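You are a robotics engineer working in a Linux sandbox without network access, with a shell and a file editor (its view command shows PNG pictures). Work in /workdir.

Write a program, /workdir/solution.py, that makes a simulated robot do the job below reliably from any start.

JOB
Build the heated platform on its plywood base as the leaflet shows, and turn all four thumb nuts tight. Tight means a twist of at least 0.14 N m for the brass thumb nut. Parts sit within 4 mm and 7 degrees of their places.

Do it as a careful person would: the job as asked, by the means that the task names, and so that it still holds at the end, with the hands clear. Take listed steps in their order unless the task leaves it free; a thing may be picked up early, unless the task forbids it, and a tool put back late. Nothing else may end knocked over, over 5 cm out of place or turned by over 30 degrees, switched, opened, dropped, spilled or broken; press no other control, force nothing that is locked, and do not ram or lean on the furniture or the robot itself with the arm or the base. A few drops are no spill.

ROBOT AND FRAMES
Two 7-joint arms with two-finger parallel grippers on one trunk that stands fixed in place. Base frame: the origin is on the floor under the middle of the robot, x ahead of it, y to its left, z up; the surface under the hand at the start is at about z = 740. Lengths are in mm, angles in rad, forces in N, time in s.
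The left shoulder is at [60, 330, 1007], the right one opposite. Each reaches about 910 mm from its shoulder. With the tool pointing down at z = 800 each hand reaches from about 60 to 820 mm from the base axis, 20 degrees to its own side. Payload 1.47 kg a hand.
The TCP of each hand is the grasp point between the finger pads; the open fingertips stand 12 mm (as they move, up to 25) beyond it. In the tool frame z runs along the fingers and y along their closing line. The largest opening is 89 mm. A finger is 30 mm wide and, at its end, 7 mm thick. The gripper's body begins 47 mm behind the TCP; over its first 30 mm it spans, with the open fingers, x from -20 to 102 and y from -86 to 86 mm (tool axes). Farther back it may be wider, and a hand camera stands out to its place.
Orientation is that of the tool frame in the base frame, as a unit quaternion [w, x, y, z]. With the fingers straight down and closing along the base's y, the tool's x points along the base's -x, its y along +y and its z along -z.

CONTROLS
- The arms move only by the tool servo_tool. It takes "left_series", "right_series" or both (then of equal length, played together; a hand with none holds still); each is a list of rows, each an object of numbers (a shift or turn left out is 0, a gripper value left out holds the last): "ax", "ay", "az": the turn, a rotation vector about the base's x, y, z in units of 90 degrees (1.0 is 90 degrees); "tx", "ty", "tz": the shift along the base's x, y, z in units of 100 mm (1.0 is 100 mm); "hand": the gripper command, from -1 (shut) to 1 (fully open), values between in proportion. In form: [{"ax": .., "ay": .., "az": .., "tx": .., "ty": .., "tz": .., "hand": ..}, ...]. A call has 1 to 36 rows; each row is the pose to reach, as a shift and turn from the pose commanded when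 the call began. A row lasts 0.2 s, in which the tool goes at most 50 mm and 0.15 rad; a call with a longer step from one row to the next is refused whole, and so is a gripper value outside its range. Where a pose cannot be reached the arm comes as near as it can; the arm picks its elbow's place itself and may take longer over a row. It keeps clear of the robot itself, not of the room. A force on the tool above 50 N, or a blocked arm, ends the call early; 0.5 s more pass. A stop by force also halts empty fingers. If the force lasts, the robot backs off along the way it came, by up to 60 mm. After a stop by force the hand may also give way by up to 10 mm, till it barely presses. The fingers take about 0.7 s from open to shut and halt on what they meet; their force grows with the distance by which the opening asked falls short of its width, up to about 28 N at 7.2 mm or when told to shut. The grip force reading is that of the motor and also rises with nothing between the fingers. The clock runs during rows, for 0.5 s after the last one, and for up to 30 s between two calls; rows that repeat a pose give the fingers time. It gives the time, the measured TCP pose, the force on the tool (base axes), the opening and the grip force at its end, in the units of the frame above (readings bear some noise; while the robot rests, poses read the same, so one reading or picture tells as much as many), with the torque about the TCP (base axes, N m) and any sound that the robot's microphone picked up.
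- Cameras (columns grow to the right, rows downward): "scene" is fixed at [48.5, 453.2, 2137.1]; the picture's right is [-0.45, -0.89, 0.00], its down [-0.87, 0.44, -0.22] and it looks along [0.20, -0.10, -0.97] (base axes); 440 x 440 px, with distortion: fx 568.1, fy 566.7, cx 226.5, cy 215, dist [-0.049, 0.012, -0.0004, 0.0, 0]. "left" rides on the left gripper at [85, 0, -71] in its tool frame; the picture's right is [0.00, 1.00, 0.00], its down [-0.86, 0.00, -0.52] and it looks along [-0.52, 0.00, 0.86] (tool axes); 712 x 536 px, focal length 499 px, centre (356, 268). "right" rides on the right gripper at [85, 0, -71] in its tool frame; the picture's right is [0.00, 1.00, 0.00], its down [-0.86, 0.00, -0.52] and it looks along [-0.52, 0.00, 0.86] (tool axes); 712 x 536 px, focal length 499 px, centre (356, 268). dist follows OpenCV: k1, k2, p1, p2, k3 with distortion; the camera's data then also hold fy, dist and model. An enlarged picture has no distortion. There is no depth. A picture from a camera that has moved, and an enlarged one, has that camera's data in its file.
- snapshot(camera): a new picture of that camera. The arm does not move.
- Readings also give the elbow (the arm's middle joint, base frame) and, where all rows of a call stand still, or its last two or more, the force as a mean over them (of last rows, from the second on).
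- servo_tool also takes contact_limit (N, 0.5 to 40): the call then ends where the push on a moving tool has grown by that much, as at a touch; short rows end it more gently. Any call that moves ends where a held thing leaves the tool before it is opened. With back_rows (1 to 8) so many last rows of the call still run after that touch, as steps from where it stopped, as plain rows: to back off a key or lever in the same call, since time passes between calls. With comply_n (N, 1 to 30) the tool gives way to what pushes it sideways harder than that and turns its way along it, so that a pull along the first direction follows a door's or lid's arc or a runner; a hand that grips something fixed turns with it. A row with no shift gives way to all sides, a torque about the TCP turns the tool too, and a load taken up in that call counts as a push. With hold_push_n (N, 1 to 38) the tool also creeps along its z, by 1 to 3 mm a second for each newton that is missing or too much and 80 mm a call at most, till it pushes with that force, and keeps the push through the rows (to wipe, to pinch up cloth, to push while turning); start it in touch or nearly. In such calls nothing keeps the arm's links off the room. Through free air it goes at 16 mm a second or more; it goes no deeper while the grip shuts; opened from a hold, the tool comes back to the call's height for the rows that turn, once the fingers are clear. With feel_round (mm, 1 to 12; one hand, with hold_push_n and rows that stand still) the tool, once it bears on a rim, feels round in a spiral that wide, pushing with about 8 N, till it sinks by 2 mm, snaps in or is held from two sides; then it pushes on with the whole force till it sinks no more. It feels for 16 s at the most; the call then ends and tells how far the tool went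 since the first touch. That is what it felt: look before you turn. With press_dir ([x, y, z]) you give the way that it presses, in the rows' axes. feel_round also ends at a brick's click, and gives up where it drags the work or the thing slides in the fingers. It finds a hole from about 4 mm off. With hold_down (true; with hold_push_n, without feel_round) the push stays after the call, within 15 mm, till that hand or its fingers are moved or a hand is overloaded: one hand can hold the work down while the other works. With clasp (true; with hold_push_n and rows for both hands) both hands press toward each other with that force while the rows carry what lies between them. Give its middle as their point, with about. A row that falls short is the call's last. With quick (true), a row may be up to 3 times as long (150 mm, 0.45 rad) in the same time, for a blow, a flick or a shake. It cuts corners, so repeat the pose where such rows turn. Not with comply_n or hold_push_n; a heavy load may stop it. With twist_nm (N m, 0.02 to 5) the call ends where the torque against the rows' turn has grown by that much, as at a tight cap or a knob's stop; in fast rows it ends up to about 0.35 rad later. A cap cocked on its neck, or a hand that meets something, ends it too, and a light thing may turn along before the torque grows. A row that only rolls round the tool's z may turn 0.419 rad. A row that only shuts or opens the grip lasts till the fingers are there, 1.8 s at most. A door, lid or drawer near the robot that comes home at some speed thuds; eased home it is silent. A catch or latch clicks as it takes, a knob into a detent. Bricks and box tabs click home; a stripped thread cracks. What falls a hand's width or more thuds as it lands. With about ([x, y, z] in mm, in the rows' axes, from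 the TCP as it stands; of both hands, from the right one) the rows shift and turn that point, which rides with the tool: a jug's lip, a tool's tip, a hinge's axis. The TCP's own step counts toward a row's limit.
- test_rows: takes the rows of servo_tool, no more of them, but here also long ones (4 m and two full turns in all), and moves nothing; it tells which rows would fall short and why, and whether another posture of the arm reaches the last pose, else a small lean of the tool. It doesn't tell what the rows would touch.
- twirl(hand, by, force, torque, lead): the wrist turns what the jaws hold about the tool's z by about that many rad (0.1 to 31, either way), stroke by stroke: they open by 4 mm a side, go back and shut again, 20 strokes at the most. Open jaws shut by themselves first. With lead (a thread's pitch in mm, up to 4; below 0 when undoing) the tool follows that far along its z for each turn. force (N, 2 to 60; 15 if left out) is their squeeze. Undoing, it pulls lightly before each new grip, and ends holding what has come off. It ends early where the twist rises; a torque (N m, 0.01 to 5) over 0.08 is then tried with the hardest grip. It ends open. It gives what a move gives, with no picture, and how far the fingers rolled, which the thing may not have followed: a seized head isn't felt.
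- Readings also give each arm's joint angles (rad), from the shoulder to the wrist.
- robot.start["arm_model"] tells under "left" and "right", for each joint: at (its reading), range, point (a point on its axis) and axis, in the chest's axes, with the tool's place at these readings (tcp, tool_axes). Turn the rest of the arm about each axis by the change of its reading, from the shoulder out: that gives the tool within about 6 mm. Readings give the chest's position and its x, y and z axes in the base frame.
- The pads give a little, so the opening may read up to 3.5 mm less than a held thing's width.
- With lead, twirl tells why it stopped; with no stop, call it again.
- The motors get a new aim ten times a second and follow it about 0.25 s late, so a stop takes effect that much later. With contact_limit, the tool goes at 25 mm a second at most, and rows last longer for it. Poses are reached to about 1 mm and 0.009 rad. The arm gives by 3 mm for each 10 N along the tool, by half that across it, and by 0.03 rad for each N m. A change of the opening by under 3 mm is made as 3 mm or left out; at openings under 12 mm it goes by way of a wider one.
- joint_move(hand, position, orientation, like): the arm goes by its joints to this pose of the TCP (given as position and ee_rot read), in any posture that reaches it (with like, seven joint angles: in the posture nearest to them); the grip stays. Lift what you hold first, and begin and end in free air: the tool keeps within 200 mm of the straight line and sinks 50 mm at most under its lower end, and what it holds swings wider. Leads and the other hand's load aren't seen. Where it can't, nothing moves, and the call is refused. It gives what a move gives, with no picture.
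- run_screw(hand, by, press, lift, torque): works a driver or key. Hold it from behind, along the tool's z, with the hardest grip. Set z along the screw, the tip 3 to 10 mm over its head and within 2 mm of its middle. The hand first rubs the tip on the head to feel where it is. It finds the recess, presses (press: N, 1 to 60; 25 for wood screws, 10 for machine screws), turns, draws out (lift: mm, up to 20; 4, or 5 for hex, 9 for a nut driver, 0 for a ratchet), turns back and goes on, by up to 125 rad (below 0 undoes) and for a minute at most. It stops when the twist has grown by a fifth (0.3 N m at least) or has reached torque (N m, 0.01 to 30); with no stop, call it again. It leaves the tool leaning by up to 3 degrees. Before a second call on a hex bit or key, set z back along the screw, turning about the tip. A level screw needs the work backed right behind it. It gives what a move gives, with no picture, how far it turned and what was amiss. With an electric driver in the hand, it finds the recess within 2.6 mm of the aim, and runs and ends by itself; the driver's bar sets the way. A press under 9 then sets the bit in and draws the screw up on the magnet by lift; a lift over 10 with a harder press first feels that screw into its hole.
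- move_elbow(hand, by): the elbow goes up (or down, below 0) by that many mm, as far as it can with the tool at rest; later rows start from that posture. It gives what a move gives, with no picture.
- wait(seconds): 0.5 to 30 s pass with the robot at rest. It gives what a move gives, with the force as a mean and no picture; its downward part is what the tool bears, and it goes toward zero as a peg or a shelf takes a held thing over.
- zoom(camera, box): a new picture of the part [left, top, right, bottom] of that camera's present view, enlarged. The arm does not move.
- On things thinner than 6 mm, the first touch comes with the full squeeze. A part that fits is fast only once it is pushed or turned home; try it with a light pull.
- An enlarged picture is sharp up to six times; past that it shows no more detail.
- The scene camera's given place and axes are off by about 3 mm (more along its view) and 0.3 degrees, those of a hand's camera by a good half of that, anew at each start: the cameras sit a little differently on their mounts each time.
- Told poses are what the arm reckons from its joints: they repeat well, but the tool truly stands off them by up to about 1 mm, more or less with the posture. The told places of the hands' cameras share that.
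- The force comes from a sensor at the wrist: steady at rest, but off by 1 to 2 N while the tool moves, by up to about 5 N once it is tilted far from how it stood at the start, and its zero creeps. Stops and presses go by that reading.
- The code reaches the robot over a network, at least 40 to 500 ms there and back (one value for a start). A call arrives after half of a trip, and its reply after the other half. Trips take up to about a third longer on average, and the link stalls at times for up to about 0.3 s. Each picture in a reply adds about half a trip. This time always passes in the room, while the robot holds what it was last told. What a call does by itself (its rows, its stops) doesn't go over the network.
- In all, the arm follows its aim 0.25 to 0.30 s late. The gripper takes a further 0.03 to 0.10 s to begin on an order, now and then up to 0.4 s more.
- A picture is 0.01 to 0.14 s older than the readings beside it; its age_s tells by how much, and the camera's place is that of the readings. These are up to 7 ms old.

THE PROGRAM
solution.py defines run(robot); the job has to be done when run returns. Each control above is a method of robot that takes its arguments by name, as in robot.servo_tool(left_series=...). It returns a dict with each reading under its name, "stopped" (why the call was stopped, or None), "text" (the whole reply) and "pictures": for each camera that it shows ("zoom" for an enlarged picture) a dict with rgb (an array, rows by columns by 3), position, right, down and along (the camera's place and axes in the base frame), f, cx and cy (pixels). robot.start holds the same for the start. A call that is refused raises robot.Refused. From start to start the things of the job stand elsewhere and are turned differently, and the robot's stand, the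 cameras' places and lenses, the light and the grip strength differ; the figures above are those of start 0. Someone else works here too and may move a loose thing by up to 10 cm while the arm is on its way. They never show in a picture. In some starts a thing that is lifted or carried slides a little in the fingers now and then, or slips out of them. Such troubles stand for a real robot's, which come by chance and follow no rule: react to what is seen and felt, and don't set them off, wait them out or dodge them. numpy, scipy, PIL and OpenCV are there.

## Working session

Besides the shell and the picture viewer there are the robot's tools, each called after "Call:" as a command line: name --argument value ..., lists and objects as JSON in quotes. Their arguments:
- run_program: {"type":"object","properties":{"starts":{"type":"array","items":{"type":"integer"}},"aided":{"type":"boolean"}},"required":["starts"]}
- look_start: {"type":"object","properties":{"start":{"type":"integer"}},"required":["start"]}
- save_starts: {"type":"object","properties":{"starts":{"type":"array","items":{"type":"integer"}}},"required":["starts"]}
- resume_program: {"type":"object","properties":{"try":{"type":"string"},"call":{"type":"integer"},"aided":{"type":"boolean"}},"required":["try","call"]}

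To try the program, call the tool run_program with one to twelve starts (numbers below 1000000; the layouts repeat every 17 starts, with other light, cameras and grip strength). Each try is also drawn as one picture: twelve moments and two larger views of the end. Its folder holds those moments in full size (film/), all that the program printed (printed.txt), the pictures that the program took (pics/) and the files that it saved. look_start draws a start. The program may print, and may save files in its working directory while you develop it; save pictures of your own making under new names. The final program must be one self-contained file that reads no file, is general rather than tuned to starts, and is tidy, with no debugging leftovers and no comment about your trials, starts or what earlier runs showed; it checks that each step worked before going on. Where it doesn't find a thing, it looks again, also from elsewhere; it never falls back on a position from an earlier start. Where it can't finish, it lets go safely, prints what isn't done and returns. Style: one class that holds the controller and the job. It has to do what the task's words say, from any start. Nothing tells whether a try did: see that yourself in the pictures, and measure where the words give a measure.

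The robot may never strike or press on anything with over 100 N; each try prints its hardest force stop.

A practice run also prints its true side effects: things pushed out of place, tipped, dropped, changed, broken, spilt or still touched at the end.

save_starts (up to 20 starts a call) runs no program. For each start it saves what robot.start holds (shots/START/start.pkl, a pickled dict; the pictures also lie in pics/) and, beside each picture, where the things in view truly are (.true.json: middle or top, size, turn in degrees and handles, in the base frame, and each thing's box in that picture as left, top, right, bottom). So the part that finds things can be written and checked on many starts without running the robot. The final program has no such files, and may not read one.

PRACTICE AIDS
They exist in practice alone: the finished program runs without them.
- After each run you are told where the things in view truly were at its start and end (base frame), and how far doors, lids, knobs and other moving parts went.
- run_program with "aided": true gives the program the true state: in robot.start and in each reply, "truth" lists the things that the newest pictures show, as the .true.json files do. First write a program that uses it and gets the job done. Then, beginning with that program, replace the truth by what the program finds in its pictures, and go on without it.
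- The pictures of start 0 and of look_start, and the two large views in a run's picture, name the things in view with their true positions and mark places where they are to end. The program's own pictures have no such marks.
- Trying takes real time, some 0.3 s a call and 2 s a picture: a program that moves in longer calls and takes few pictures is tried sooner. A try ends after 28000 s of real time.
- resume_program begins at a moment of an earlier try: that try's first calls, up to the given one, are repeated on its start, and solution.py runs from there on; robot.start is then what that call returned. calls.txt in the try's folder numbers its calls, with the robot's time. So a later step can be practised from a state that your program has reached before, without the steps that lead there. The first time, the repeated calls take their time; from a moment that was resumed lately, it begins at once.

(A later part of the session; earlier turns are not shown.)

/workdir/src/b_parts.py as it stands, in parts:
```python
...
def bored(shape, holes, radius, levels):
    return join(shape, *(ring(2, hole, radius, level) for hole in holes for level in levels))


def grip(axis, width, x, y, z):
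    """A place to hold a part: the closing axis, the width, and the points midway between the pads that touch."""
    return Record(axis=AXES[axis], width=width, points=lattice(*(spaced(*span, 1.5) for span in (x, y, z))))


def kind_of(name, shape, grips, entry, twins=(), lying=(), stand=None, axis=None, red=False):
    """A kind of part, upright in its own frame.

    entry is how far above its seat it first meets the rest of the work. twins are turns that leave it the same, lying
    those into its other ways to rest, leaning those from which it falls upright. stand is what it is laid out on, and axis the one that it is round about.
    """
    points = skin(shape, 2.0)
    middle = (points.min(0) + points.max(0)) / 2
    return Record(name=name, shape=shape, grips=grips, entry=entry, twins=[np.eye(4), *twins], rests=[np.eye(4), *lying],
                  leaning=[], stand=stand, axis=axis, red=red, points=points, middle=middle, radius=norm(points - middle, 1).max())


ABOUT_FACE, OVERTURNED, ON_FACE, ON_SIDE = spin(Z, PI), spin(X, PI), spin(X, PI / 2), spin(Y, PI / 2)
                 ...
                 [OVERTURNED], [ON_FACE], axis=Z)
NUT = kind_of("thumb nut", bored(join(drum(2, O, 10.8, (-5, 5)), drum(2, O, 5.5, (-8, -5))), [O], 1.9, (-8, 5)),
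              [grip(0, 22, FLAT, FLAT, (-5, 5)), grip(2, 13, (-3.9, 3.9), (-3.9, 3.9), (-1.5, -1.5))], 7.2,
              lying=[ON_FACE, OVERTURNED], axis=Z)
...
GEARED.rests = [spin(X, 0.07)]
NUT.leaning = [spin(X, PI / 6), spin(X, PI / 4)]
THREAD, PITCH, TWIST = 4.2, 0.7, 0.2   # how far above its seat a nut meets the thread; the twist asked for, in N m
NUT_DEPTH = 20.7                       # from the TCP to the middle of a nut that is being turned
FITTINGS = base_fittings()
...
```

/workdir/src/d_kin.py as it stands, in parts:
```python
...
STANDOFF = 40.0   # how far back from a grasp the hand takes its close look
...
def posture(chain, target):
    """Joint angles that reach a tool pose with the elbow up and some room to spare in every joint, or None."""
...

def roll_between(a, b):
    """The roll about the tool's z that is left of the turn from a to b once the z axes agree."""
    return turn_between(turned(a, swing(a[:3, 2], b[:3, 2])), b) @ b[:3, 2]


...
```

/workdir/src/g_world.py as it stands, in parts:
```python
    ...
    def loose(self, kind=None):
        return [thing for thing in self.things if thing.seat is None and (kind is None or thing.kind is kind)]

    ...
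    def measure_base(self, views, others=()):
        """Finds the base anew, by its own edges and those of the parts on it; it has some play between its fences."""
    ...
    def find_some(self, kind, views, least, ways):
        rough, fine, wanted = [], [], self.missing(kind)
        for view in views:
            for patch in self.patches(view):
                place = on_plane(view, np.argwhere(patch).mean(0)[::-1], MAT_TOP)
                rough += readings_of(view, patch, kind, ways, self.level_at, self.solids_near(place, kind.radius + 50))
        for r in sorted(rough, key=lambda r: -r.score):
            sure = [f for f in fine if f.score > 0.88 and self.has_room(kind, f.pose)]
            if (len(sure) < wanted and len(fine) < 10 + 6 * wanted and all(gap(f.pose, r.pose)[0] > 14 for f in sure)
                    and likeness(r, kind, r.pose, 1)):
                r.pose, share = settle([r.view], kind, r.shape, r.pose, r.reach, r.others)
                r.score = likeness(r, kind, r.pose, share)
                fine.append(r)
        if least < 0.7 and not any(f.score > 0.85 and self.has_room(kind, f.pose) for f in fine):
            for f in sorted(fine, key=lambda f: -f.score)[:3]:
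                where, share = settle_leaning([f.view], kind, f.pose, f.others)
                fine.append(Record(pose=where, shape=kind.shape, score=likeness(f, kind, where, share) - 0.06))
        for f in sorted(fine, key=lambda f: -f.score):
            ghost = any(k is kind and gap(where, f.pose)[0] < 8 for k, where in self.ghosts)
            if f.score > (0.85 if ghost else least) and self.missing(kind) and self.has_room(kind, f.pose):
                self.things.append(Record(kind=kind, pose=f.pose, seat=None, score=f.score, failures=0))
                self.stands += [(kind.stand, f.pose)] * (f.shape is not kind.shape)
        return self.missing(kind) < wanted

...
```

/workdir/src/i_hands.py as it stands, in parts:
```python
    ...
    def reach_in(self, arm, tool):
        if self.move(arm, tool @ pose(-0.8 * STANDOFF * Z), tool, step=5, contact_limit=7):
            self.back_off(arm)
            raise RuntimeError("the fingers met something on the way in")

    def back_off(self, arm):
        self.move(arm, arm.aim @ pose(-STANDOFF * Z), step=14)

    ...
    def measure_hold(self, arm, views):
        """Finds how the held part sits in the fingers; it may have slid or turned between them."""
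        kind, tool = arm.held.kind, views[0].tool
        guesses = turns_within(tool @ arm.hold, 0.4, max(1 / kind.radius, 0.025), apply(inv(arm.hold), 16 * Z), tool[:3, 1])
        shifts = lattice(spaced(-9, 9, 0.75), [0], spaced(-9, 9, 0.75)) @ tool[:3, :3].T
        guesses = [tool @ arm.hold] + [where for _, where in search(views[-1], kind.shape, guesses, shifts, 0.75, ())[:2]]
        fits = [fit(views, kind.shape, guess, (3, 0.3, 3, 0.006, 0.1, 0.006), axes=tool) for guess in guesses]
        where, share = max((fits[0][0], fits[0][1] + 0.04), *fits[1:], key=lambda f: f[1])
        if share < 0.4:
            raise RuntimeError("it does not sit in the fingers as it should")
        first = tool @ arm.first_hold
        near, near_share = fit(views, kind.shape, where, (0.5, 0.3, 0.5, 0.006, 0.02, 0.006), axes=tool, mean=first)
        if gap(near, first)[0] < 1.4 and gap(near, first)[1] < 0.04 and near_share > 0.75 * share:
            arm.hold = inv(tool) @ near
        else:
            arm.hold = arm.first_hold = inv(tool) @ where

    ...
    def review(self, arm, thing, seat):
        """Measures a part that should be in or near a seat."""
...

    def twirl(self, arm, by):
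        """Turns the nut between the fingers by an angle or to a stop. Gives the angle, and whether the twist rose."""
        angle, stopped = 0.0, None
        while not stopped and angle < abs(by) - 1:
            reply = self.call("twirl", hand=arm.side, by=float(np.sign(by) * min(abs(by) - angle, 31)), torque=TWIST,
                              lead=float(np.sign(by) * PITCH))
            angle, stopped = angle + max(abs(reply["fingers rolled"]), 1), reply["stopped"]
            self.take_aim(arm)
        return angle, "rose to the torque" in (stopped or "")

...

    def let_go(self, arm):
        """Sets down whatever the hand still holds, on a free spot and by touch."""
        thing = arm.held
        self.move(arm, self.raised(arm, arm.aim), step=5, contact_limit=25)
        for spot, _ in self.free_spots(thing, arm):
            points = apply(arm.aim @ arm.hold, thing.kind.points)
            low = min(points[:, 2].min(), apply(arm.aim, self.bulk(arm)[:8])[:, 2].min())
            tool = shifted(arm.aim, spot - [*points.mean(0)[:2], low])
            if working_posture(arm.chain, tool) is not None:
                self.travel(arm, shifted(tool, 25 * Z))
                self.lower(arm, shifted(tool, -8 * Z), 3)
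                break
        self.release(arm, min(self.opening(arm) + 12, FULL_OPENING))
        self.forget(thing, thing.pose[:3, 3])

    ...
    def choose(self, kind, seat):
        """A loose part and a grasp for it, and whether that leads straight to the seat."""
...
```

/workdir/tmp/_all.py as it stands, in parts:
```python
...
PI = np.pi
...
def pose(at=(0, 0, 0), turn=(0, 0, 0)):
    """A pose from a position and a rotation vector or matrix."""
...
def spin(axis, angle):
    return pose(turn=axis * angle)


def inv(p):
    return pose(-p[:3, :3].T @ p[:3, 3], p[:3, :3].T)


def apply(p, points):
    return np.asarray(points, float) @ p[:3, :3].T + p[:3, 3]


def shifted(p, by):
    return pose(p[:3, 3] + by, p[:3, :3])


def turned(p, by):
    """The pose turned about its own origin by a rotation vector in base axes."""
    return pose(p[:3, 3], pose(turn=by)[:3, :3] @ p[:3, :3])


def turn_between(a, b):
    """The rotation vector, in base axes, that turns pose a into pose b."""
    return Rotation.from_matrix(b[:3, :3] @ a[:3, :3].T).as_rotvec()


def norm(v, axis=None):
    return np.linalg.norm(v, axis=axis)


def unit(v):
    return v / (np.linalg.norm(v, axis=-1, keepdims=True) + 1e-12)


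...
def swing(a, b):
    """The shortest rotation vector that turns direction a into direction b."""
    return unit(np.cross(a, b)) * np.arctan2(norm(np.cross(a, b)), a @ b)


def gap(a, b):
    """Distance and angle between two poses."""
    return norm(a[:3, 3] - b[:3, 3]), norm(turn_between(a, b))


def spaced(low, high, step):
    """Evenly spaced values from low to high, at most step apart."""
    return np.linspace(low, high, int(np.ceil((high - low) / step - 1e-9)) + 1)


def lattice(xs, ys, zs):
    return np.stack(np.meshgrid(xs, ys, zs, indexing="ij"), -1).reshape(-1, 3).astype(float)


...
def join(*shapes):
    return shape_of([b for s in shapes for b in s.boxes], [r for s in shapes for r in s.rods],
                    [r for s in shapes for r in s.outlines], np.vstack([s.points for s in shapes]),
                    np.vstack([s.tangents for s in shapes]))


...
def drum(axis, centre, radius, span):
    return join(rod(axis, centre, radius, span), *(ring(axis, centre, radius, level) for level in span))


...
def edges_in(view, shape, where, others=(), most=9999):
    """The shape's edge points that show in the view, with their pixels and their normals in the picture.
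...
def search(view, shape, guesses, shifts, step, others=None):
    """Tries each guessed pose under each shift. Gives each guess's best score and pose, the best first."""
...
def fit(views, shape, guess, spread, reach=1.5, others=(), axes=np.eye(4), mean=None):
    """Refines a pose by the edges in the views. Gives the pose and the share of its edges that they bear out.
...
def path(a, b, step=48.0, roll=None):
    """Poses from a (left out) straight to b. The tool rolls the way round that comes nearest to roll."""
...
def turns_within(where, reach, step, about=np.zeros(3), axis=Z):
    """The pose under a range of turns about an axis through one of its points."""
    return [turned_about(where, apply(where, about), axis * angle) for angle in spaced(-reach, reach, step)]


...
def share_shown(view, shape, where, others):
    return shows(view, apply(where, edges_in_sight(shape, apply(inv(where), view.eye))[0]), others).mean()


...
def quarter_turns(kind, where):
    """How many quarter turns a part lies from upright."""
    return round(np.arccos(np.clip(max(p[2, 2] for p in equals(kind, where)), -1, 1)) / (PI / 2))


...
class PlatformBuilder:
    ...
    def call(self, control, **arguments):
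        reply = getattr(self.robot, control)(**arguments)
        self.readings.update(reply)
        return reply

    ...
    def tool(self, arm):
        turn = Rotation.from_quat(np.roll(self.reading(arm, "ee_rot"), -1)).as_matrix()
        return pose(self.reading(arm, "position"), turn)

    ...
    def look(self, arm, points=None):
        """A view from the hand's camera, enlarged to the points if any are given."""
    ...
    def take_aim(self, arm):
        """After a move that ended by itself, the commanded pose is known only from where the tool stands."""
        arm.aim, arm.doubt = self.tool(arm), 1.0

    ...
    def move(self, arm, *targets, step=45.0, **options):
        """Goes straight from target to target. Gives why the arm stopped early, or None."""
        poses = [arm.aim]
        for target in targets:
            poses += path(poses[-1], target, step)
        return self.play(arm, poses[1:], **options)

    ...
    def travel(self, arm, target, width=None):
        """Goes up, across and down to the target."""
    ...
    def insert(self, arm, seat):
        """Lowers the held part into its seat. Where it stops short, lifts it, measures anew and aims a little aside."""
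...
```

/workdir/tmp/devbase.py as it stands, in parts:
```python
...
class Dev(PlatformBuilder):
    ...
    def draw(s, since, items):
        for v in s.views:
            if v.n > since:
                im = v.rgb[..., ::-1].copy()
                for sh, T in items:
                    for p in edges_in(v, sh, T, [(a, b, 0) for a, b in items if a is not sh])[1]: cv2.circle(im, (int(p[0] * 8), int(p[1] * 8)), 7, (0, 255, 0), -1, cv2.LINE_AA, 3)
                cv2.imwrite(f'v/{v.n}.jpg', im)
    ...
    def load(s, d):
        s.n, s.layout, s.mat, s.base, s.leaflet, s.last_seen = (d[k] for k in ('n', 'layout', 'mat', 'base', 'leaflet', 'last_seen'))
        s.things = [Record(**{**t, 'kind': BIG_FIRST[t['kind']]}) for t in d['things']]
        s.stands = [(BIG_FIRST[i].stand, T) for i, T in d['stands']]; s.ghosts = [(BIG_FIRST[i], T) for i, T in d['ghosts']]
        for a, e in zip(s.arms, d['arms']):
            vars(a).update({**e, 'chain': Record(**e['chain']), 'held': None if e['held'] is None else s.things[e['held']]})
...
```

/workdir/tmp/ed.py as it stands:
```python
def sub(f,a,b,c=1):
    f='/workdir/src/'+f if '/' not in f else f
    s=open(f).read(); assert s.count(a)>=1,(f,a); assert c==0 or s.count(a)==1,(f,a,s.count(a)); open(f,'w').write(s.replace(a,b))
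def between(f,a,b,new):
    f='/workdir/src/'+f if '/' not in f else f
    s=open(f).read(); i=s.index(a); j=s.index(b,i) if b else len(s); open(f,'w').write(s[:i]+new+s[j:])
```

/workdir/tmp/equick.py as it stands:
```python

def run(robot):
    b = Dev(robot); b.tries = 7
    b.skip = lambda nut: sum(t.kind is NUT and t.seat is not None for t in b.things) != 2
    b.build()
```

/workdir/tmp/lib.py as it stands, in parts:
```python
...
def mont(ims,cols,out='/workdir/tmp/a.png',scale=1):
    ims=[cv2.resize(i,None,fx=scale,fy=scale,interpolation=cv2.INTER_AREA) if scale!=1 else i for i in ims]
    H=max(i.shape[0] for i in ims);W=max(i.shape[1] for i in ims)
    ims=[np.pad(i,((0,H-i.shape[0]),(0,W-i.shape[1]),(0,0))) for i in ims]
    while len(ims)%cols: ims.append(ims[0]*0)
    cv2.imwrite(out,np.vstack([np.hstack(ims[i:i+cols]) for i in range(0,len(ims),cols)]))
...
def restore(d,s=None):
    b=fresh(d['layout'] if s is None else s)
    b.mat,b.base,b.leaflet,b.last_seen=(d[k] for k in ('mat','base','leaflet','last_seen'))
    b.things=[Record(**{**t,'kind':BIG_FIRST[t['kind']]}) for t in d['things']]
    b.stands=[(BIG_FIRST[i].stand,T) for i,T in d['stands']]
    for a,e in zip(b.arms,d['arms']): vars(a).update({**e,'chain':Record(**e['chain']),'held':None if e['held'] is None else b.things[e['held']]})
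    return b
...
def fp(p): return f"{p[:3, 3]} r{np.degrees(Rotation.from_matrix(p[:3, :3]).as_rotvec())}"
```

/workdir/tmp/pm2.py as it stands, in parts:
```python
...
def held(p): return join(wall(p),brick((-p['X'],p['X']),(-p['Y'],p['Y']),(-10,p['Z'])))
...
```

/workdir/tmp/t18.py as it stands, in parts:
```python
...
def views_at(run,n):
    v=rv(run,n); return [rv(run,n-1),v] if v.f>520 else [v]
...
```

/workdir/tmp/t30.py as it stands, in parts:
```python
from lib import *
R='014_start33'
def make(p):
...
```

View /workdir/tmp/a.png

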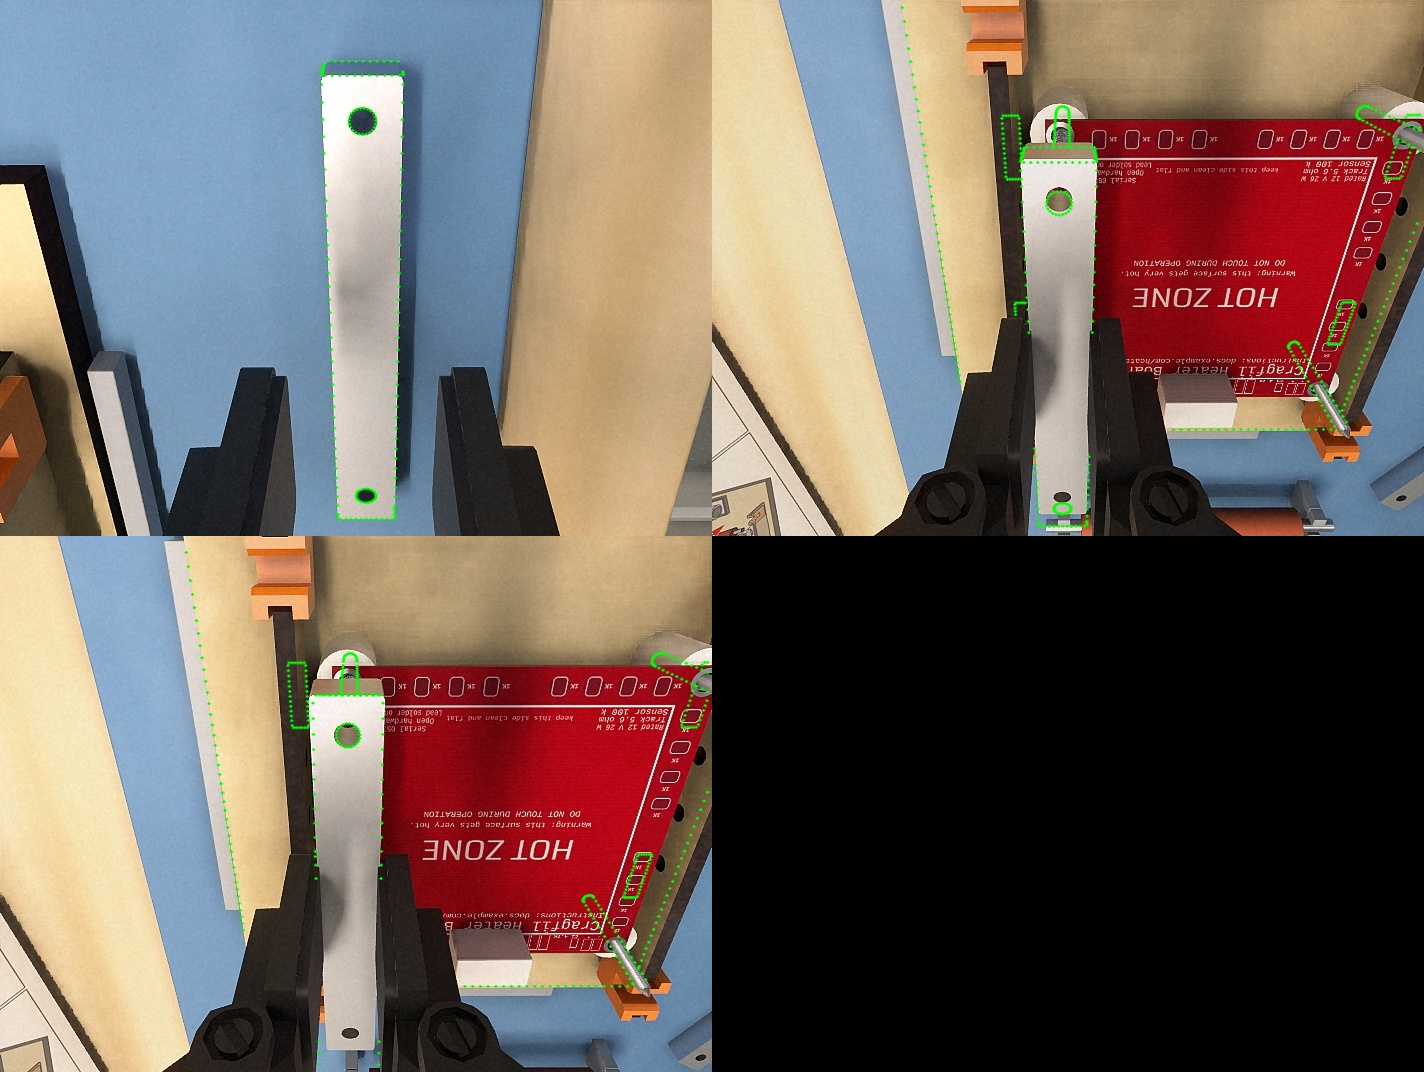

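```bash
cd /workdir; cat > tmp/t32.py <<'E'
import sys; sys.path.insert(0,'tmp')
from t18 import *
np.set_printoptions(precision=2)
run='014_start33'
vs=views_at(run,210); b=restore(vs[0].state,0); arm=[a for a in b.arms if a.held][0]; kind=arm.held.kind; h0=arm.hold
ims=[]
for n in (210,214):
    views=views_at(run,n); tool=views[0].tool
    guesses = turns_within(tool @ h0, 0.4, max(1 / kind.radius, 0.025), apply(inv(h0), 16 * Z), tool[:3, 1])
    shifts = lattice(spaced(-9, 9, 0.75), [0], spaced(-9, 9, 0.75)) @ tool[:3, :3].T
    F=search(views[-1], kind.shape, guesses, shifts, 0.75, ())
    for sc,w in F[:10]+[(0,tool@pose((0,0,2))@h0),(0,tool@pose((0,0,3))@h0)]:
        h=inv(tool)@w; f,s=fit(views, kind.shape, w, (3, 0.3, 3, 0.006, 0.1, 0.006), axes=tool); g=inv(tool)@f
        print(n,round(sc,3),(h-h0)[:3,3],np.degrees(turn_between(h0,h))[1].round(1),'->',(g-h0)[:3,3],np.degrees(turn_between(h0,g))[1].round(1),round(s,2),len(edges_in(views[0],kind.shape,f,())[0]))
    ims.append(draw(views[0],[(kind.shape,f)]))
mont(ims,2)
E
OMP_NUM_THREADS=1 timeout 300 python3 tmp/t32.py
```

```text
210 0.839 [-1.06  0.   -6.3 ] -15.8 -> [-0.86 -0.   -8.15] -18.7 0.77 77
210 0.833 [-1.37  0.   -6.41] -18.6 -> [-0.85 -0.01 -8.19] -18.7 0.75 77
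210 0.832 [-1.22  0.   -6.36] -17.2 -> [-0.86 -0.   -8.17] -18.7 0.77 77
210 0.822 [-1.65  0.   -4.76] -14.3 -> [-1.05  0.01 -7.63] -18.6 0.75 76
210 0.814 [-0.92  0.    3.74] -1.4 -> [ 0.56 -0.01  1.74] 0.1 0.89 149
210 0.811 [-1.53  0.   -6.47] -20.1 -> [-0.84 -0.01 -8.22] -18.8 0.75 77
210 0.809 [-0.94  0.   -8.79] -21.5 -> [-0.46 -0.03 -9.27] -19.0 0.84 75
210 0.807 [-0.    0.    2.25] -0.0 -> [ 0.64 -0.    1.61] 0.2 0.88 149
210 0.786 [-3.74  0.    1.29] -12.9 -> [-1.11 -0.13 -2.44] -9.1 0.67 91
210 0.785 [-1.09  0.   -8.85] -22.9 -> [-0.45 -0.04 -9.31] -19.0 0.84 75
210 0 [-0.  0.  2.] -0.0 -> [ 0.65 -0.    1.6 ] 0.2 0.88 149
210 0 [-0.  0.  3.] -0.0 -> [ 0.63 -0.    1.63] 0.2 0.89 149
214 0.847 [-1.06  0.   -6.3 ] -15.8 -> [-0.86 -0.01 -8.16] -18.7 0.75 77
214 0.84 [-2.12  0.   -4.91] -18.6 -> [-1.06 -0.   -7.61] -18.7 0.76 76
214 0.834 [-1.22  0.   -6.36] -17.2 -> [-0.86 -0.01 -8.18] -18.7 0.75 77
214 0.825 [-1.65  0.   -4.76] -14.3 -> [-1.09  0.   -7.54] -18.6 0.77 75
214 0.821 [-0.92  0.    3.74] -1.4 -> [ 0.46 -0.01  1.88] 0.0 0.96 149
214 0.821 [0.75 0.   1.5 ] -0.0 -> [ 0.57 -0.    1.72] 0.1 0.92 149
214 0.813 [-0.78 -0.   -8.72] -20.1 -> [-0.51 -0.03 -9.15] -19.0 0.79 77
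214 0.809 [-0.94  0.   -8.79] -21.5 -> [-0.49 -0.03 -9.2 ] -19.0 0.79 75
214 0.794 [-1.09  0.   -8.85] -22.9 -> [-0.5  -0.04 -9.19] -19.0 0.78 75
214 0.79 [1.67 0.   0.  ] 1.4 -> [ 0.64 -0.    1.61] 0.2 0.91 149
214 0 [-0.  0.  2.] -0.0 -> [ 0.54 -0.01  1.77] 0.1 0.93 149
214 0 [-0.  0.  3.] -0.0 -> [ 0.51 -0.01  1.81] 0.1 0.95 149
```

```bash
cd /workdir; cp -r src tmp/src_014; cat > tmp/e1.py <<'E'
from ed import *
sub('b_parts.py','bored(join(drum(2, O, 10.8, (-5, 5)), drum(2, O, 5.5, (-8, -5))), [O], 1.9, (-8, 5))','bored(join(drum(2, O, 10.9, (-5, 5)), drum(2, O, 6, (-8, -5))), [O], 2.1, (-8, 5))')
sub('b_parts.py','grip(2, 13, (-3.9, 3.9), (-3.9, 3.9), (-1.5, -1.5))','grip(2, 13, (-4.2, 4.2), (-4.2, 4.2), (-1.5, -1.5))')
sub('b_parts.py','NUT.leaning = [spin(X, PI / 6), spin(X, PI / 4)]','NUT.leaning = [spin(X, np.radians(angle)) for angle in (30, 45, 105)]')
sub('b_parts.py','''    entry is how far above its seat it first meets the rest of the work. twins are turns that leave it the same, lying
    those into its other ways to rest, leaning those from which it falls upright. stand is what it is laid out on, and axis the one that it is round about.
''','''    entry is how far above its seat it first meets the rest of the work. twins are turns that leave it the same, lying
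    those into its other ways to rest, and leaning those from which it tips into the nearest of these. stand is what it
    is laid out on, and axis the one that it is round about.
''')
sub('b_parts.py','NUT_DEPTH = 20.7 ','NUT_DEPTH = 20.5 ')
between('i_hands.py','        guesses = [tool @ arm.hold] + [where for','        if share < 0.4:','''        found = search(views[-1], kind.shape, guesses, shifts, 0.75, ())
        guesses = [tool @ arm.hold] + [where for _, where in sorted(found, key=lambda f: -f[0] * shown(f[1]))[:3]]
        fits = [fit(views, kind.shape, guess, (3, 0.3, 3, 0.006, 0.1, 0.006), axes=tool) for guess in guesses]
        where, share = max((fits[0][0], fits[0][1] + 0.04), *fits[1:], key=lambda f: f[1] * shown(f[0]))
''')
sub('i_hands.py','''        kind, tool = arm.held.kind, views[0].tool
        guesses = turns''','''        def shown(where):
            return share_shown(views[-1], kind.shape, where, ()) ** 0.3
        kind, tool = arm.held.kind, views[0].tool
        guesses = turns''')
between('i_hands.py','    def twirl(self, arm, by):','    def let_go(self, arm):','''    def twirl(self, arm, nut, by):
        """Centres the open fingers on a nut and turns it by an angle or to a stop. Gives whether the twist rose."""
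        self.move(arm, pose(nut.pose[:3, 3] + NUT_DEPTH * Z, upright(arm.aim)), step=5, width=32, contact_limit=7)
        reply = self.call("twirl", hand=arm.side, by=float(by), torque=TWIST, lead=float(np.sign(by) * PITCH))
        self.take_aim(arm)
        before, nut.wound = nut.wound, nut.wound + reply["fingers rolled"]
        sunk = np.diff(np.clip(np.array([before, nut.wound]) * PITCH / (2 * PI), 0, THREAD))
        nut.pose = shifted(nut.pose, -sunk * Z)
        return "rose to the torque" in (reply["stopped"] or "")

    def tighten(self, nut):
        """Turns a nut that stands on its stud down till it is tight. One that jams on the way is undone again."""
        arm = min(self.arms, key=lambda a: gap(a.aim, nut.pose)[0])
        self.travel(arm, pose(nut.pose[:3, 3] + (NUT_DEPTH + STANDOFF) * Z, upright(arm.aim)), 32)
        self.measure_base([self.look(arm)])
        self.review(arm, nut, inv(self.base) @ nut.pose)
        if norm((nut.pose - self.base @ nut.seat)[:2, 3]) > 5:
            nut.seat = None
            raise RuntimeError("it has come off its stud")
        self.reach_in(arm, pose(nut.pose[:3, 3] + NUT_DEPTH * Z, upright(arm.aim)))
        tight = any(self.twirl(arm, nut, 13.5) for _ in range(5))
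        jammed = tight and nut.wound * PITCH / (2 * PI) < THREAD - 2
        if jammed:
            self.twirl(arm, nut, -nut.wound - 2)
            nut.wound = 0
        self.grip(arm, 32)
        self.back_off(arm)
        if jammed or not tight:
            raise RuntimeError("it jammed on the thread" if jammed else "it did not get tight")

''')
sub('g_world.py','seat=None, score=f.score, failures=0)','seat=None, score=f.score, failures=0, wound=0)')
sub('d_kin.py','''def roll_between(a, b):''','''def upright(tool):
    """The tool's axes once it is swung to point straight down."""
    return turned(tool, swing(tool[:3, 2], -Z))[:3, :3]


def roll_between(a, b):''')
E
cd tmp; python3 e1.py; cd ..; cat > tmp/t33.py <<'E'
import sys; sys.path.insert(0,'tmp')
from lib import *
d=pickle.load(open('runs/014_start33/st/308.pkl','rb')); b=restore(d)
for arm in b.arms: b.readings[arm.side+'_joint angles']=posture(arm.chain,arm.rest)
t=b.loose(NUT)[0]; t.pose=pose((373.1,-76.6,745))@OVERTURNED
seat=pose((46,-46,45.8))
for leg in range(4):
    t0=time.time(); thing,g,direct=b.choose(NUT,seat)
    print(direct,g.arm.side,round(g.cost,1),g.width,g.openings,'tool',fp(g.tool),'tilts',[round(np.degrees(np.arccos(min(1,-(p@g.tool)[2,2])))) for p in (g.pose,g.goal)],'goal',g.goal[:3,3],np.degrees(np.arccos(g.goal[2,2])),time.time()-t0)
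    if direct: break
    q=quarter_turns(NUT,g.goal); ax=g.goal[:3,2]; goalz=Z if q==0 else -Z if q==2 else unit(ax*[1,1,0])
    w=turned(g.goal,swing(ax,goalz)); w[2,3]=750+(8,10.9,5)[q]; thing.pose=w
E
OMP_NUM_THREADS=1 timeout 300 python3 tmp/t33.py; OMP_NUM_THREADS=1 timeout 500 python3 tmp/t22.py 014_start33 014_start28
```

```text
False left 22.5 22 [32.0, 28.0] tool [  0.     12.637 -21.153] r[ 46.724  46.724 -80.928] tilts [60, 15] goal [407.975   2.652 761.623] 105.00000000000001 6.841573715209961
False right 9.7 22 [32.0, 28.0] tool [  0.    -18.091  11.059] r[-80.18  -80.18  -61.524] tilts [15, 45] goal [437.951  63.146 759.728] 29.999999999999993 9.664991855621338
True left 2.8 22 [32.0, 28.0] tool [ 0.     0.    18.183] r[127.279 127.279   0.   ] tilts [0, 0] goal [477.428 307.689 805.619] 0.1418671716356295 2.027280330657959
014_start33 63 spacer SLID [-0.02 -0.02 -2.5 ] [-0.05  0.29 -0.  ]
014_start33 210 clamp bar SLID [ 0.56 -0.01  1.74] [ 0.01  0.14 -0.02]
014_start33 242 clamp bar SLID [ 1.78 -0.03  0.15] [ 0.01  0.06 -0.01]
014_start33 370 thumb nut SLID [-2.66 -0.    3.73] [ 0.01 -1.61  0.  ]
014_start28 243 thumb nut SLID [-0.37 -0.02  3.91] [-0.01  0.43  0.  ]
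base step rms [0.3  0.46 0.44 0.06 0.09 0.15] max [0.97 1.48 2.63 0.18 0.27 0.56] time 1.3496520192999588 3.9765961170196533
spacer         hold mean [-0.29 -0.48  0.09] max [0.92 2.5  0.44] | seat mean [0.3  0.59 0.  ] max [0.79 0.7  0.71]
wall           hold mean [ 0.16 -0.02 -0.03] max [0.53 0.14 0.59] | seat mean [0.1  0.08 0.08] max [0.65 0.31 0.31]
bearing block  hold mean [ 0.04  0.11 -0.06] max [0.47 0.73 0.46] | seat mean [-0.29  0.17  0.72] max [1.02 0.65 2.5 ]
motor          hold mean [0.05 0.08 0.24] max [0.33 0.15 0.41] | seat mean [-0.35  0.45  0.88] max [0.37 0.59 0.9 ]
heater         hold mean [-0.23  0.02  0.12] max [0.34 0.09 0.27] | seat mean [0.27 0.3  0.2 ] max [0.72 0.59 0.28]
clamp bar      hold mean [ 0.62  0.45 -0.01] max [1.78 1.74 0.46] | seat mean [0.29 0.44 0.26] max [0.43 0.56 0.99]
thumb nut      hold mean [-0.32  1.08 -0.05] max [2.68 3.91 1.7 ] | seat mean [ 0.01 -0.1  -0.12] max [0.64 0.66 2.34]
geared roller  hold mean [0.17 0.21 0.48] max [0.32 0.36 0.72] | seat mean [0.95 1.05 0.39] max [0.95 1.05 0.39]
idler roller   hold mean [-0.1  -0.05 -0.12] max [0.2  0.12 0.19] | seat mean [ 0.14 -0.47 -0.65] max [0.14 0.47 0.65]
```

```bash
cd /workdir; ./mk tmp/equick.py
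```

```text
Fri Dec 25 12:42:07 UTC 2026
```

Call:
run_program --starts '[50,35,36,41]' --aided true

```text
start 50: the program ran to its end; ended at 421 s after 271 calls; force stops 0; side effects: none; picture: runs/015_start50/film.png
truly, at the start (base frame, mm): platform wall middle [631.0, 602.0, 767.0], turned -90.0 degrees; clamp bar middle [377.0, 457.0, 755.0], turned -120.0 degrees; idler roller middle [508.0, 505.0, 769.0], turned -90.0 degrees; platform wall middle [631.0, 78.0, 767.0], turned -90.0 degrees; clamp bar middle [385.0, 264.0, 755.0], turned -90.0 degrees; geared roller middle [513.0, 175.0, 769.0], turned -90.0 degrees; nylon spacer middle [400.0, 729.0, 761.0], turned -108.0 degrees; bearing block middle [667.0, 557.0, 751.0], turned -136.0 degrees; nylon spacer middle [503.0, 575.0, 761.0], turned 120.0 degrees; bearing block middle [402.0, 543.0, 761.0], turned -113.0 degrees; nylon spacer middle [466.0, 662.0, 761.0], turned -98.0 degrees; bearing block middle [453.0, 575.0, 761.0], turned -96.0 degrees; nylon spacer middle [421.0, 668.0, 761.0], turned -34.0 degrees; bearing block middle [432.0, 627.0, 761.0], turned 124.0 degrees; platform heater middle [539.0, 650.0, 768.0], turned -90.0 degrees; roller motor middle [392.0, 16.0, 765.0], turned -116.0 degrees
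truly, at the end (base frame, mm): platform wall middle [584.0, 353.0, 767.0], turned -90.0 degrees; clamp bar middle [377.0, 457.0, 755.0], turned -120.0 degrees; idler roller middle [508.0, 505.0, 769.0], turned -90.0 degrees; platform wall middle [460.0, 354.0, 767.0], turned -90.0 degrees; clamp bar middle [385.0, 264.0, 755.0], turned -90.0 degrees; geared roller middle [513.0, 175.0, 769.0], turned -90.0 degrees; nylon spacer middle [476.0, 307.0, 771.0], turned -139.0 degrees; bearing block middle [667.0, 557.0, 751.0], turned -136.0 degrees; bearing block middle [402.0, 543.0, 761.0], turned -113.0 degrees; nylon spacer middle [568.0, 308.0, 771.0], turned -147.0 degrees; bearing block middle [453.0, 575.0, 761.0], turned -96.0 degrees; nylon spacer middle [476.0, 400.0, 771.0], turned -85.0 degrees; bearing block middle [432.0, 627.0, 761.0], turned 124.0 degrees; platform heater middle [539.0, 650.0, 768.0], turned -90.0 degrees; roller motor middle [392.0, 16.0, 765.0], turned -116.0 degrees; brass thumb nut middle [491.0, 10.0, 756.0], turned 148.0 degrees
[10 21s] survey missing [] base [522.56 352.59 758.86] r[  0.    -0.   -89.99] real 59
[118 193s] TROUBLE wall it does not go in
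wall: it does not go in
[249 377s] HUNT ['wall'] -> [] [('thumb nut', '[521.09 -60.34 746.18] r[33.34 -2.37 -0.51]', np.float64(0.77)), ('wall', '[566.44 736.   762.31] r[-13.45  -1.77   0.24]', np.float64(0.77))] 179s
[261 400s] TROUBLE wall the fingers did not close on it
wall: the fingers did not close on it
[270 417s] TROUBLE wall the fingers did not close on it
wall: the fingers did not close on it
[270 417s] INSTALL wall [  0. -62.   0.] False 268s real 697
Not fitted: wall, bearing block, bearing block, bearing block, bearing block, motor, heater, clamp bar, clamp bar, thumb nut, thumb nut, thumb nut, thumb nut, geared roller, idler roller

start 35: the program crashed; ended at 586 s after 362 calls; force stops 0; side effects: none; picture: runs/015_start35/film.png
truly, at the start (base frame, mm): platform wall middle [631.0, 502.0, 767.0], turned -90.0 degrees; clamp bar middle [466.0, 376.0, 755.0], turned 177.0 degrees; idler roller middle [508.0, 405.0, 769.0], turned -90.0 degrees; platform wall middle [631.0, -22.0, 767.0], turned -90.0 degrees; clamp bar middle [385.0, 164.0, 755.0], turned -90.0 degrees; geared roller middle [513.0, 75.0, 769.0], turned -90.0 degrees; nylon spacer middle [450.0, 568.0, 761.0], turned -146.0 degrees; bearing block middle [558.0, 447.0, 761.0], turned -62.0 degrees; nylon spacer middle [404.0, 517.0, 761.0], turned -57.0 degrees; bearing block middle [449.0, 478.0, 761.0], turned 32.0 degrees; nylon spacer middle [389.0, 585.0, 761.0], turned -90.0 degrees; bearing block middle [491.0, 641.0, 746.0], turned -180.0 degrees; nylon spacer middle [486.0, 436.0, 761.0], turned 173.0 degrees; bearing block middle [434.0, 656.0, 750.0], turned -80.0 degrees; platform heater middle [539.0, 550.0, 768.0], turned -90.0 degrees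; roller motor middle [579.0, 2.0, 765.0], turned -17.0 degrees
truly, at the end (base frame, mm): platform wall middle [585.0, 253.0, 767.0], turned -90.0 degrees; clamp bar middle [466.0, 376.0, 755.0], turned 177.0 degrees; idler roller middle [508.0, 405.0, 769.0], turned -90.0 degrees; platform wall middle [608.0, 250.0, 764.0], turned -90.0 degrees; clamp bar middle [385.0, 164.0, 755.0], turned -90.0 degrees; geared roller middle [513.0, 75.0, 769.0], turned -90.0 degrees; nylon spacer middle [477.0, 300.0, 771.0], turned -132.0 degrees; bearing block middle [558.0, 447.0, 761.0], turned -62.0 degrees; nylon spacer middle [569.0, 207.0, 771.0], turned -61.0 degrees; bearing block middle [449.0, 478.0, 761.0], turned 32.0 degrees; nylon spacer middle [477.0, 208.0, 771.0], turned -99.0 degrees; bearing block middle [491.0, 641.0, 746.0], turned -180.0 degrees; nylon spacer middle [568.0, 300.0, 771.0], turned 169.0 degrees; platform heater middle [539.0, 550.0, 768.0], turned -90.0 degrees; roller motor middle [579.0, 2.0, 765.0], turned -17.0 degrees; brass thumb nut middle [399.0, -108.0, 756.0], turned 180.0 degrees
 [('bearing block', '[490.72 641.61 746.46] r[  0.31 127.14 127.2 ]', np.float64(0.86)), ('wall', '[583.43 238.64 772.3 ] r[ -8.86   4.13 -89.41]', np.float64(0.66)), ('wall', '[591.09 256.88 772.12] r[ 5.17  5.28 89.6 ]', np.float64(0.65))] 194s
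Traceback (most recent call last):
  File "solution.py", line 1837, in run
    b.build()
    ~~~~~~~^^
  File "solution.py", line 1705, in build
    while steps and self.install(*steps[0]):
                    ~~~~~~~~~~~~^^^^^^^^^^^
  File "solution.py", line 1809, in install
    try: r = super().install(kind, seat)
             ~~~~~~~~~~~~~~~^^^^^^^^^^^^
  File "solution.py", line 1681, in install
    self.advance(kind, seat)
    ~~~~~~~~~~~~^^^^^^^^^^^^
  File "solution.py", line 1805, in advance
    try: return super().advance(kind, seat)
                ~~~~~~~~~~~~~~~^^^^^^^^^^^^
  File "solution.py", line 1653, in advance
    thing, grasp, direct = self.choose(kind, goal)
                           ~~~~~~~~~~~^^^^^^^^^^^^
  File "solution.py", line 1795, in choose
    t = time.process_time(); thing, g, direct = r = super().choose(kind, seat)
                                                    ~~~~~~~~~~~~~~^^^^^^^^^^^^
  File "solution.py", line 1642, in choose
    grasp = (goal is None or quarter_turns(kind, thing.pose) == 0) and self.plan(thing, goal)
                                                                       ~~~~~~~~~^^^^^^^^^^^^^
  File "solution.py", line 1390, in plan
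    grasps = [best_grasp(kind, picks, self.ways_to_set_down(thing, arm), STEEPEST, play, [arm], self.effort)
              ~~~~~~~~~~^^^^^^^^^^^^^^^^^^^^^^^^^^^^^^^^^^^^^^^^^^^^^^^^^^^^^^^^^^^^^^^^^^^^^^^^^^^^^^^^^^^^
  File "solution.py", line 987, in best_grasp
    if all(max(-(p.pose[2, :3] @ hold.frame[:3, 2]) for p in places) >= np.cos(most)
       ~~~^^^^^^^^^^^^^^^^^^^^^^^^^^^^^^^^^^^^^^^^^^^^^^^^^^^^^^^^^^^^^^^^^^^^^^^^^^
  File "solution.py", line 987, in <genexpr>
    if all(max(-(p.pose[2, :3] @ hold.frame[:3, 2]) for p in places) >= np.cos(most)
           ~~~^^^^^^^^^^^^^^^^^^^^^^^^^^^^^^^^^^^^^^^^^^^^^^^^^^^^^^
ValueError: max() iterable argument is empty

start 36: the program ran to its end; ended at 811 s after 369 calls; force stops 0; side effects: none; picture: runs/015_start36/film.png
truly, at the start (base frame, mm): platform wall middle [531.0, 452.0, 767.0], turned -90.0 degrees; clamp bar middle [273.0, 243.0, 755.0], turned -123.0 degrees; idler roller middle [408.0, 355.0, 769.0], turned -90.0 degrees; platform wall middle [531.0, -72.0, 767.0], turned -90.0 degrees; clamp bar middle [285.0, 114.0, 755.0], turned -90.0 degrees; geared roller middle [413.0, 25.0, 769.0], turned -90.0 degrees; bearing block middle [579.0, 363.0, 746.0], turned -54.0 degrees; bearing block middle [397.0, 573.0, 761.0], turned -33.0 degrees; bearing block middle [431.0, 407.0, 761.0], turned 147.0 degrees; bearing block middle [329.0, 410.0, 761.0], turned 87.0 degrees; platform heater middle [439.0, 500.0, 768.0], turned -90.0 degrees; roller motor middle [428.0, -101.0, 765.0], turned 17.0 degrees; brass thumb nut middle [382.0, -194.0, 756.0], turned -45.0 degrees; brass thumb nut middle [378.0, -148.0, 756.0], turned 178.0 degrees; brass thumb nut middle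 [392.0, -25.0, 756.0], turned 163.0 degrees; brass thumb nut middle [314.0, -175.0, 756.0], turned 159.0 degrees
truly, at the end (base frame, mm): platform wall middle [485.0, 204.0, 767.0], turned -90.0 degrees; clamp bar middle [469.0, 204.0, 788.0], turned -90.0 degrees; idler roller middle [423.0, 276.0, 779.0], turned -90.0 degrees; platform wall middle [361.0, 205.0, 767.0], turned -90.0 degrees; clamp bar middle [377.0, 204.0, 789.0], turned -90.0 degrees; geared roller middle [427.0, 132.0, 779.0], turned -90.0 degrees; bearing block middle [361.0, 132.0, 776.0], turned -90.0 degrees; nylon spacer middle [469.0, 158.0, 771.0], turned 71.0 degrees; bearing block middle [361.0, 276.0, 776.0], turned -90.0 degrees; nylon spacer middle [469.0, 250.0, 771.0], turned -115.0 degrees; bearing block middle [486.0, 275.0, 776.0], turned 90.0 degrees; nylon spacer middle [377.0, 250.0, 771.0], turned 13.0 degrees; bearing block middle [485.0, 131.0, 776.0], turned 90.0 degrees; platform heater middle [423.0, 203.0, 790.0], turned -90.0 degrees; roller motor middle [468.0, 102.0, 775.0], turned -90.0 degrees; brass thumb nut middle [377.0, 158.0, 804.0], turned 38.0 degrees
[10 23s] survey missing ['clamp bar'] base [422.34 203.13 758.76] r[  0.    -0.   -89.93] real 65
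[12 46s] HUNT ['clamp bar'] -> [] [('clamp bar', '[272.16 243.56 754.73] r[-0.02 -0.02 56.63]', np.float64(0.87))] 23s
[162 302s]        SHORT [0.798, 0.585, 0.663, 1.909, -0.998, 1.672, 2.683] left hand out of reach, approached as far as the arm can: row 13 (row 13: the arm would meet the other arm; short by 24.0 mm and 0.07 rad) | left joints allow a turn about the tool's z of: [5.934, -0.349] | head pan, tilt: [0.307, 1.009]
[163 304s]        SHORT [0.812, 0.595, 0.66, 1.897, -1.0, 1.686, 2.69] left hand out of reach, approached as far as the arm can: row 1 (row 1: the arm would meet the other arm; short by 23.0 mm and 0.07 rad) | left joints allow a turn about the tool's z of: [5.934, -0.349] | head pan, tilt: [0.307, 1.009]
[163 304s] TROUBLE bearing block the left hand did not get there
bearing block: the left hand did not get there
[165 306s]        SHORT [0.812, 0.593, 0.661, 1.897, -1.0, 1.686, 2.69] left hand out of reach, approached as far as the arm can: row 2 (row 2: the arm would meet the other arm; short by 20.0 mm and 0.0 rad) | left joints allow a turn about the tool's z of: [3.665, -0.349] | head pan, tilt: [0.307, 1.009]
[169 313s]        SHORT [0.927, 0.778, 0.6, 1.778, -1.031, 1.682, 2.775] left hand out of reach, approached as far as the arm can: row 2 (row 2: the arm would meet the other arm; short by 11.0 mm and 0.0 rad) | left joints allow a turn about the tool's z of: [5.934, -0.349] | head pan, tilt: [0.307, 1.009]
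[170 314s]        SHORT [0.927, 0.778, 0.6, 1.778, -1.031, 1.682, 2.775] left hand out of reach, approached as far as the arm can: row 1 (row 1: the arm would meet the other arm; short by 28.0 mm and 0.0 rad) | left joints allow a turn about the tool's z of: [5.934, -0.349] | head pan, tilt: [0.307, 1.009]
[171 315s]        SHORT [0.927, 0.778, 0.6, 1.778, -1.031, 1.682, 2.775] left hand out of reach, approached as far as the arm can: row 1 (row 1: the arm would meet the other arm; short by 42.0 mm and 0.0 rad) | left joints allow a turn about the tool's z of: [5.934, -0.349] | head pan, tilt: [0.307, 1.009]
[174 318s] HUNT ['bearing block'] -> [] [('bearing block', '[305.76 -40.47 760.75] r[  0.01  -0.   -45.18]', np.float64(1.0))] 5s
The platform is built.

start 41: the program ran to its end; ended at 773 s after 384 calls; force stops 0; side effects: none; picture: runs/015_start41/film.png
truly, at the start (base frame, mm): platform wall middle [631.0, 652.0, 767.0], turned -90.0 degrees; clamp bar middle [385.0, 452.0, 755.0], turned -90.0 degrees; idler roller middle [508.0, 555.0, 769.0], turned -90.0 degrees; platform wall middle [631.0, 128.0, 767.0], turned -90.0 degrees; clamp bar middle [422.0, 335.0, 755.0], turned 85.0 degrees; geared roller middle [514.0, 225.0, 769.0], turned -90.0 degrees; nylon spacer middle [461.0, 775.0, 761.0], turned 170.0 degrees; bearing block middle [679.0, 610.0, 750.0], turned 18.0 degrees; nylon spacer middle [389.0, 587.0, 761.0], turned 23.0 degrees; bearing block middle [494.0, 586.0, 761.0], turned -30.0 degrees; nylon spacer middle [425.0, 772.0, 761.0], turned -24.0 degrees; bearing block middle [539.0, 585.0, 761.0], turned -94.0 degrees; nylon spacer middle [426.0, 668.0, 761.0], turned 141.0 degrees; bearing block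 middle [535.0, 620.0, 761.0], turned -138.0 degrees; platform heater middle [539.0, 700.0, 768.0], turned -90.0 degrees; roller motor middle [576.0, 80.0, 765.0], turned 93.0 degrees
truly, at the end (base frame, mm): platform wall middle [585.0, 402.0, 767.0], turned -90.0 degrees; clamp bar middle [477.0, 403.0, 789.0], turned -91.0 degrees; idler roller middle [524.0, 475.0, 779.0], turned -90.0 degrees; platform wall middle [461.0, 403.0, 767.0], turned -91.0 degrees; clamp bar middle [570.0, 402.0, 788.0], turned 89.0 degrees; geared roller middle [528.0, 330.0, 779.0], turned -90.0 degrees; nylon spacer middle [478.0, 449.0, 771.0], turned 98.0 degrees; bearing block middle [460.0, 331.0, 776.0], turned -90.0 degrees; nylon spacer middle [570.0, 448.0, 771.0], turned -15.0 degrees; bearing block middle [585.0, 330.0, 776.0], turned 90.0 degrees; bearing block middle [586.0, 474.0, 776.0], turned -90.0 degrees; nylon spacer middle [569.0, 356.0, 771.0], turned 71.0 degrees; bearing block middle [462.0, 475.0, 776.0], turned -90.0 degrees; platform heater middle [524.0, 402.0, 790.0], turned -91.0 degrees; roller motor middle [568.0, 301.0, 775.0], turned -90.0 degrees; brass thumb nut middle [569.0, 448.0, 804.0], turned 68.0 degrees
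[10 22s] survey missing [] base [523.07 401.36 758.85] r[  0.    -0.   -89.98] real 65
[320 660s] TROUBLE thumb nut it is not where it was
thumb nut: it is not where it was
[322 663s] HUNT ['thumb nut'] -> [] [('thumb nut', '[458.97 -11.24 750.96] r[   0.22 -127.19 -127.17]', np.float64(0.88))] 3s
The platform is built.
```

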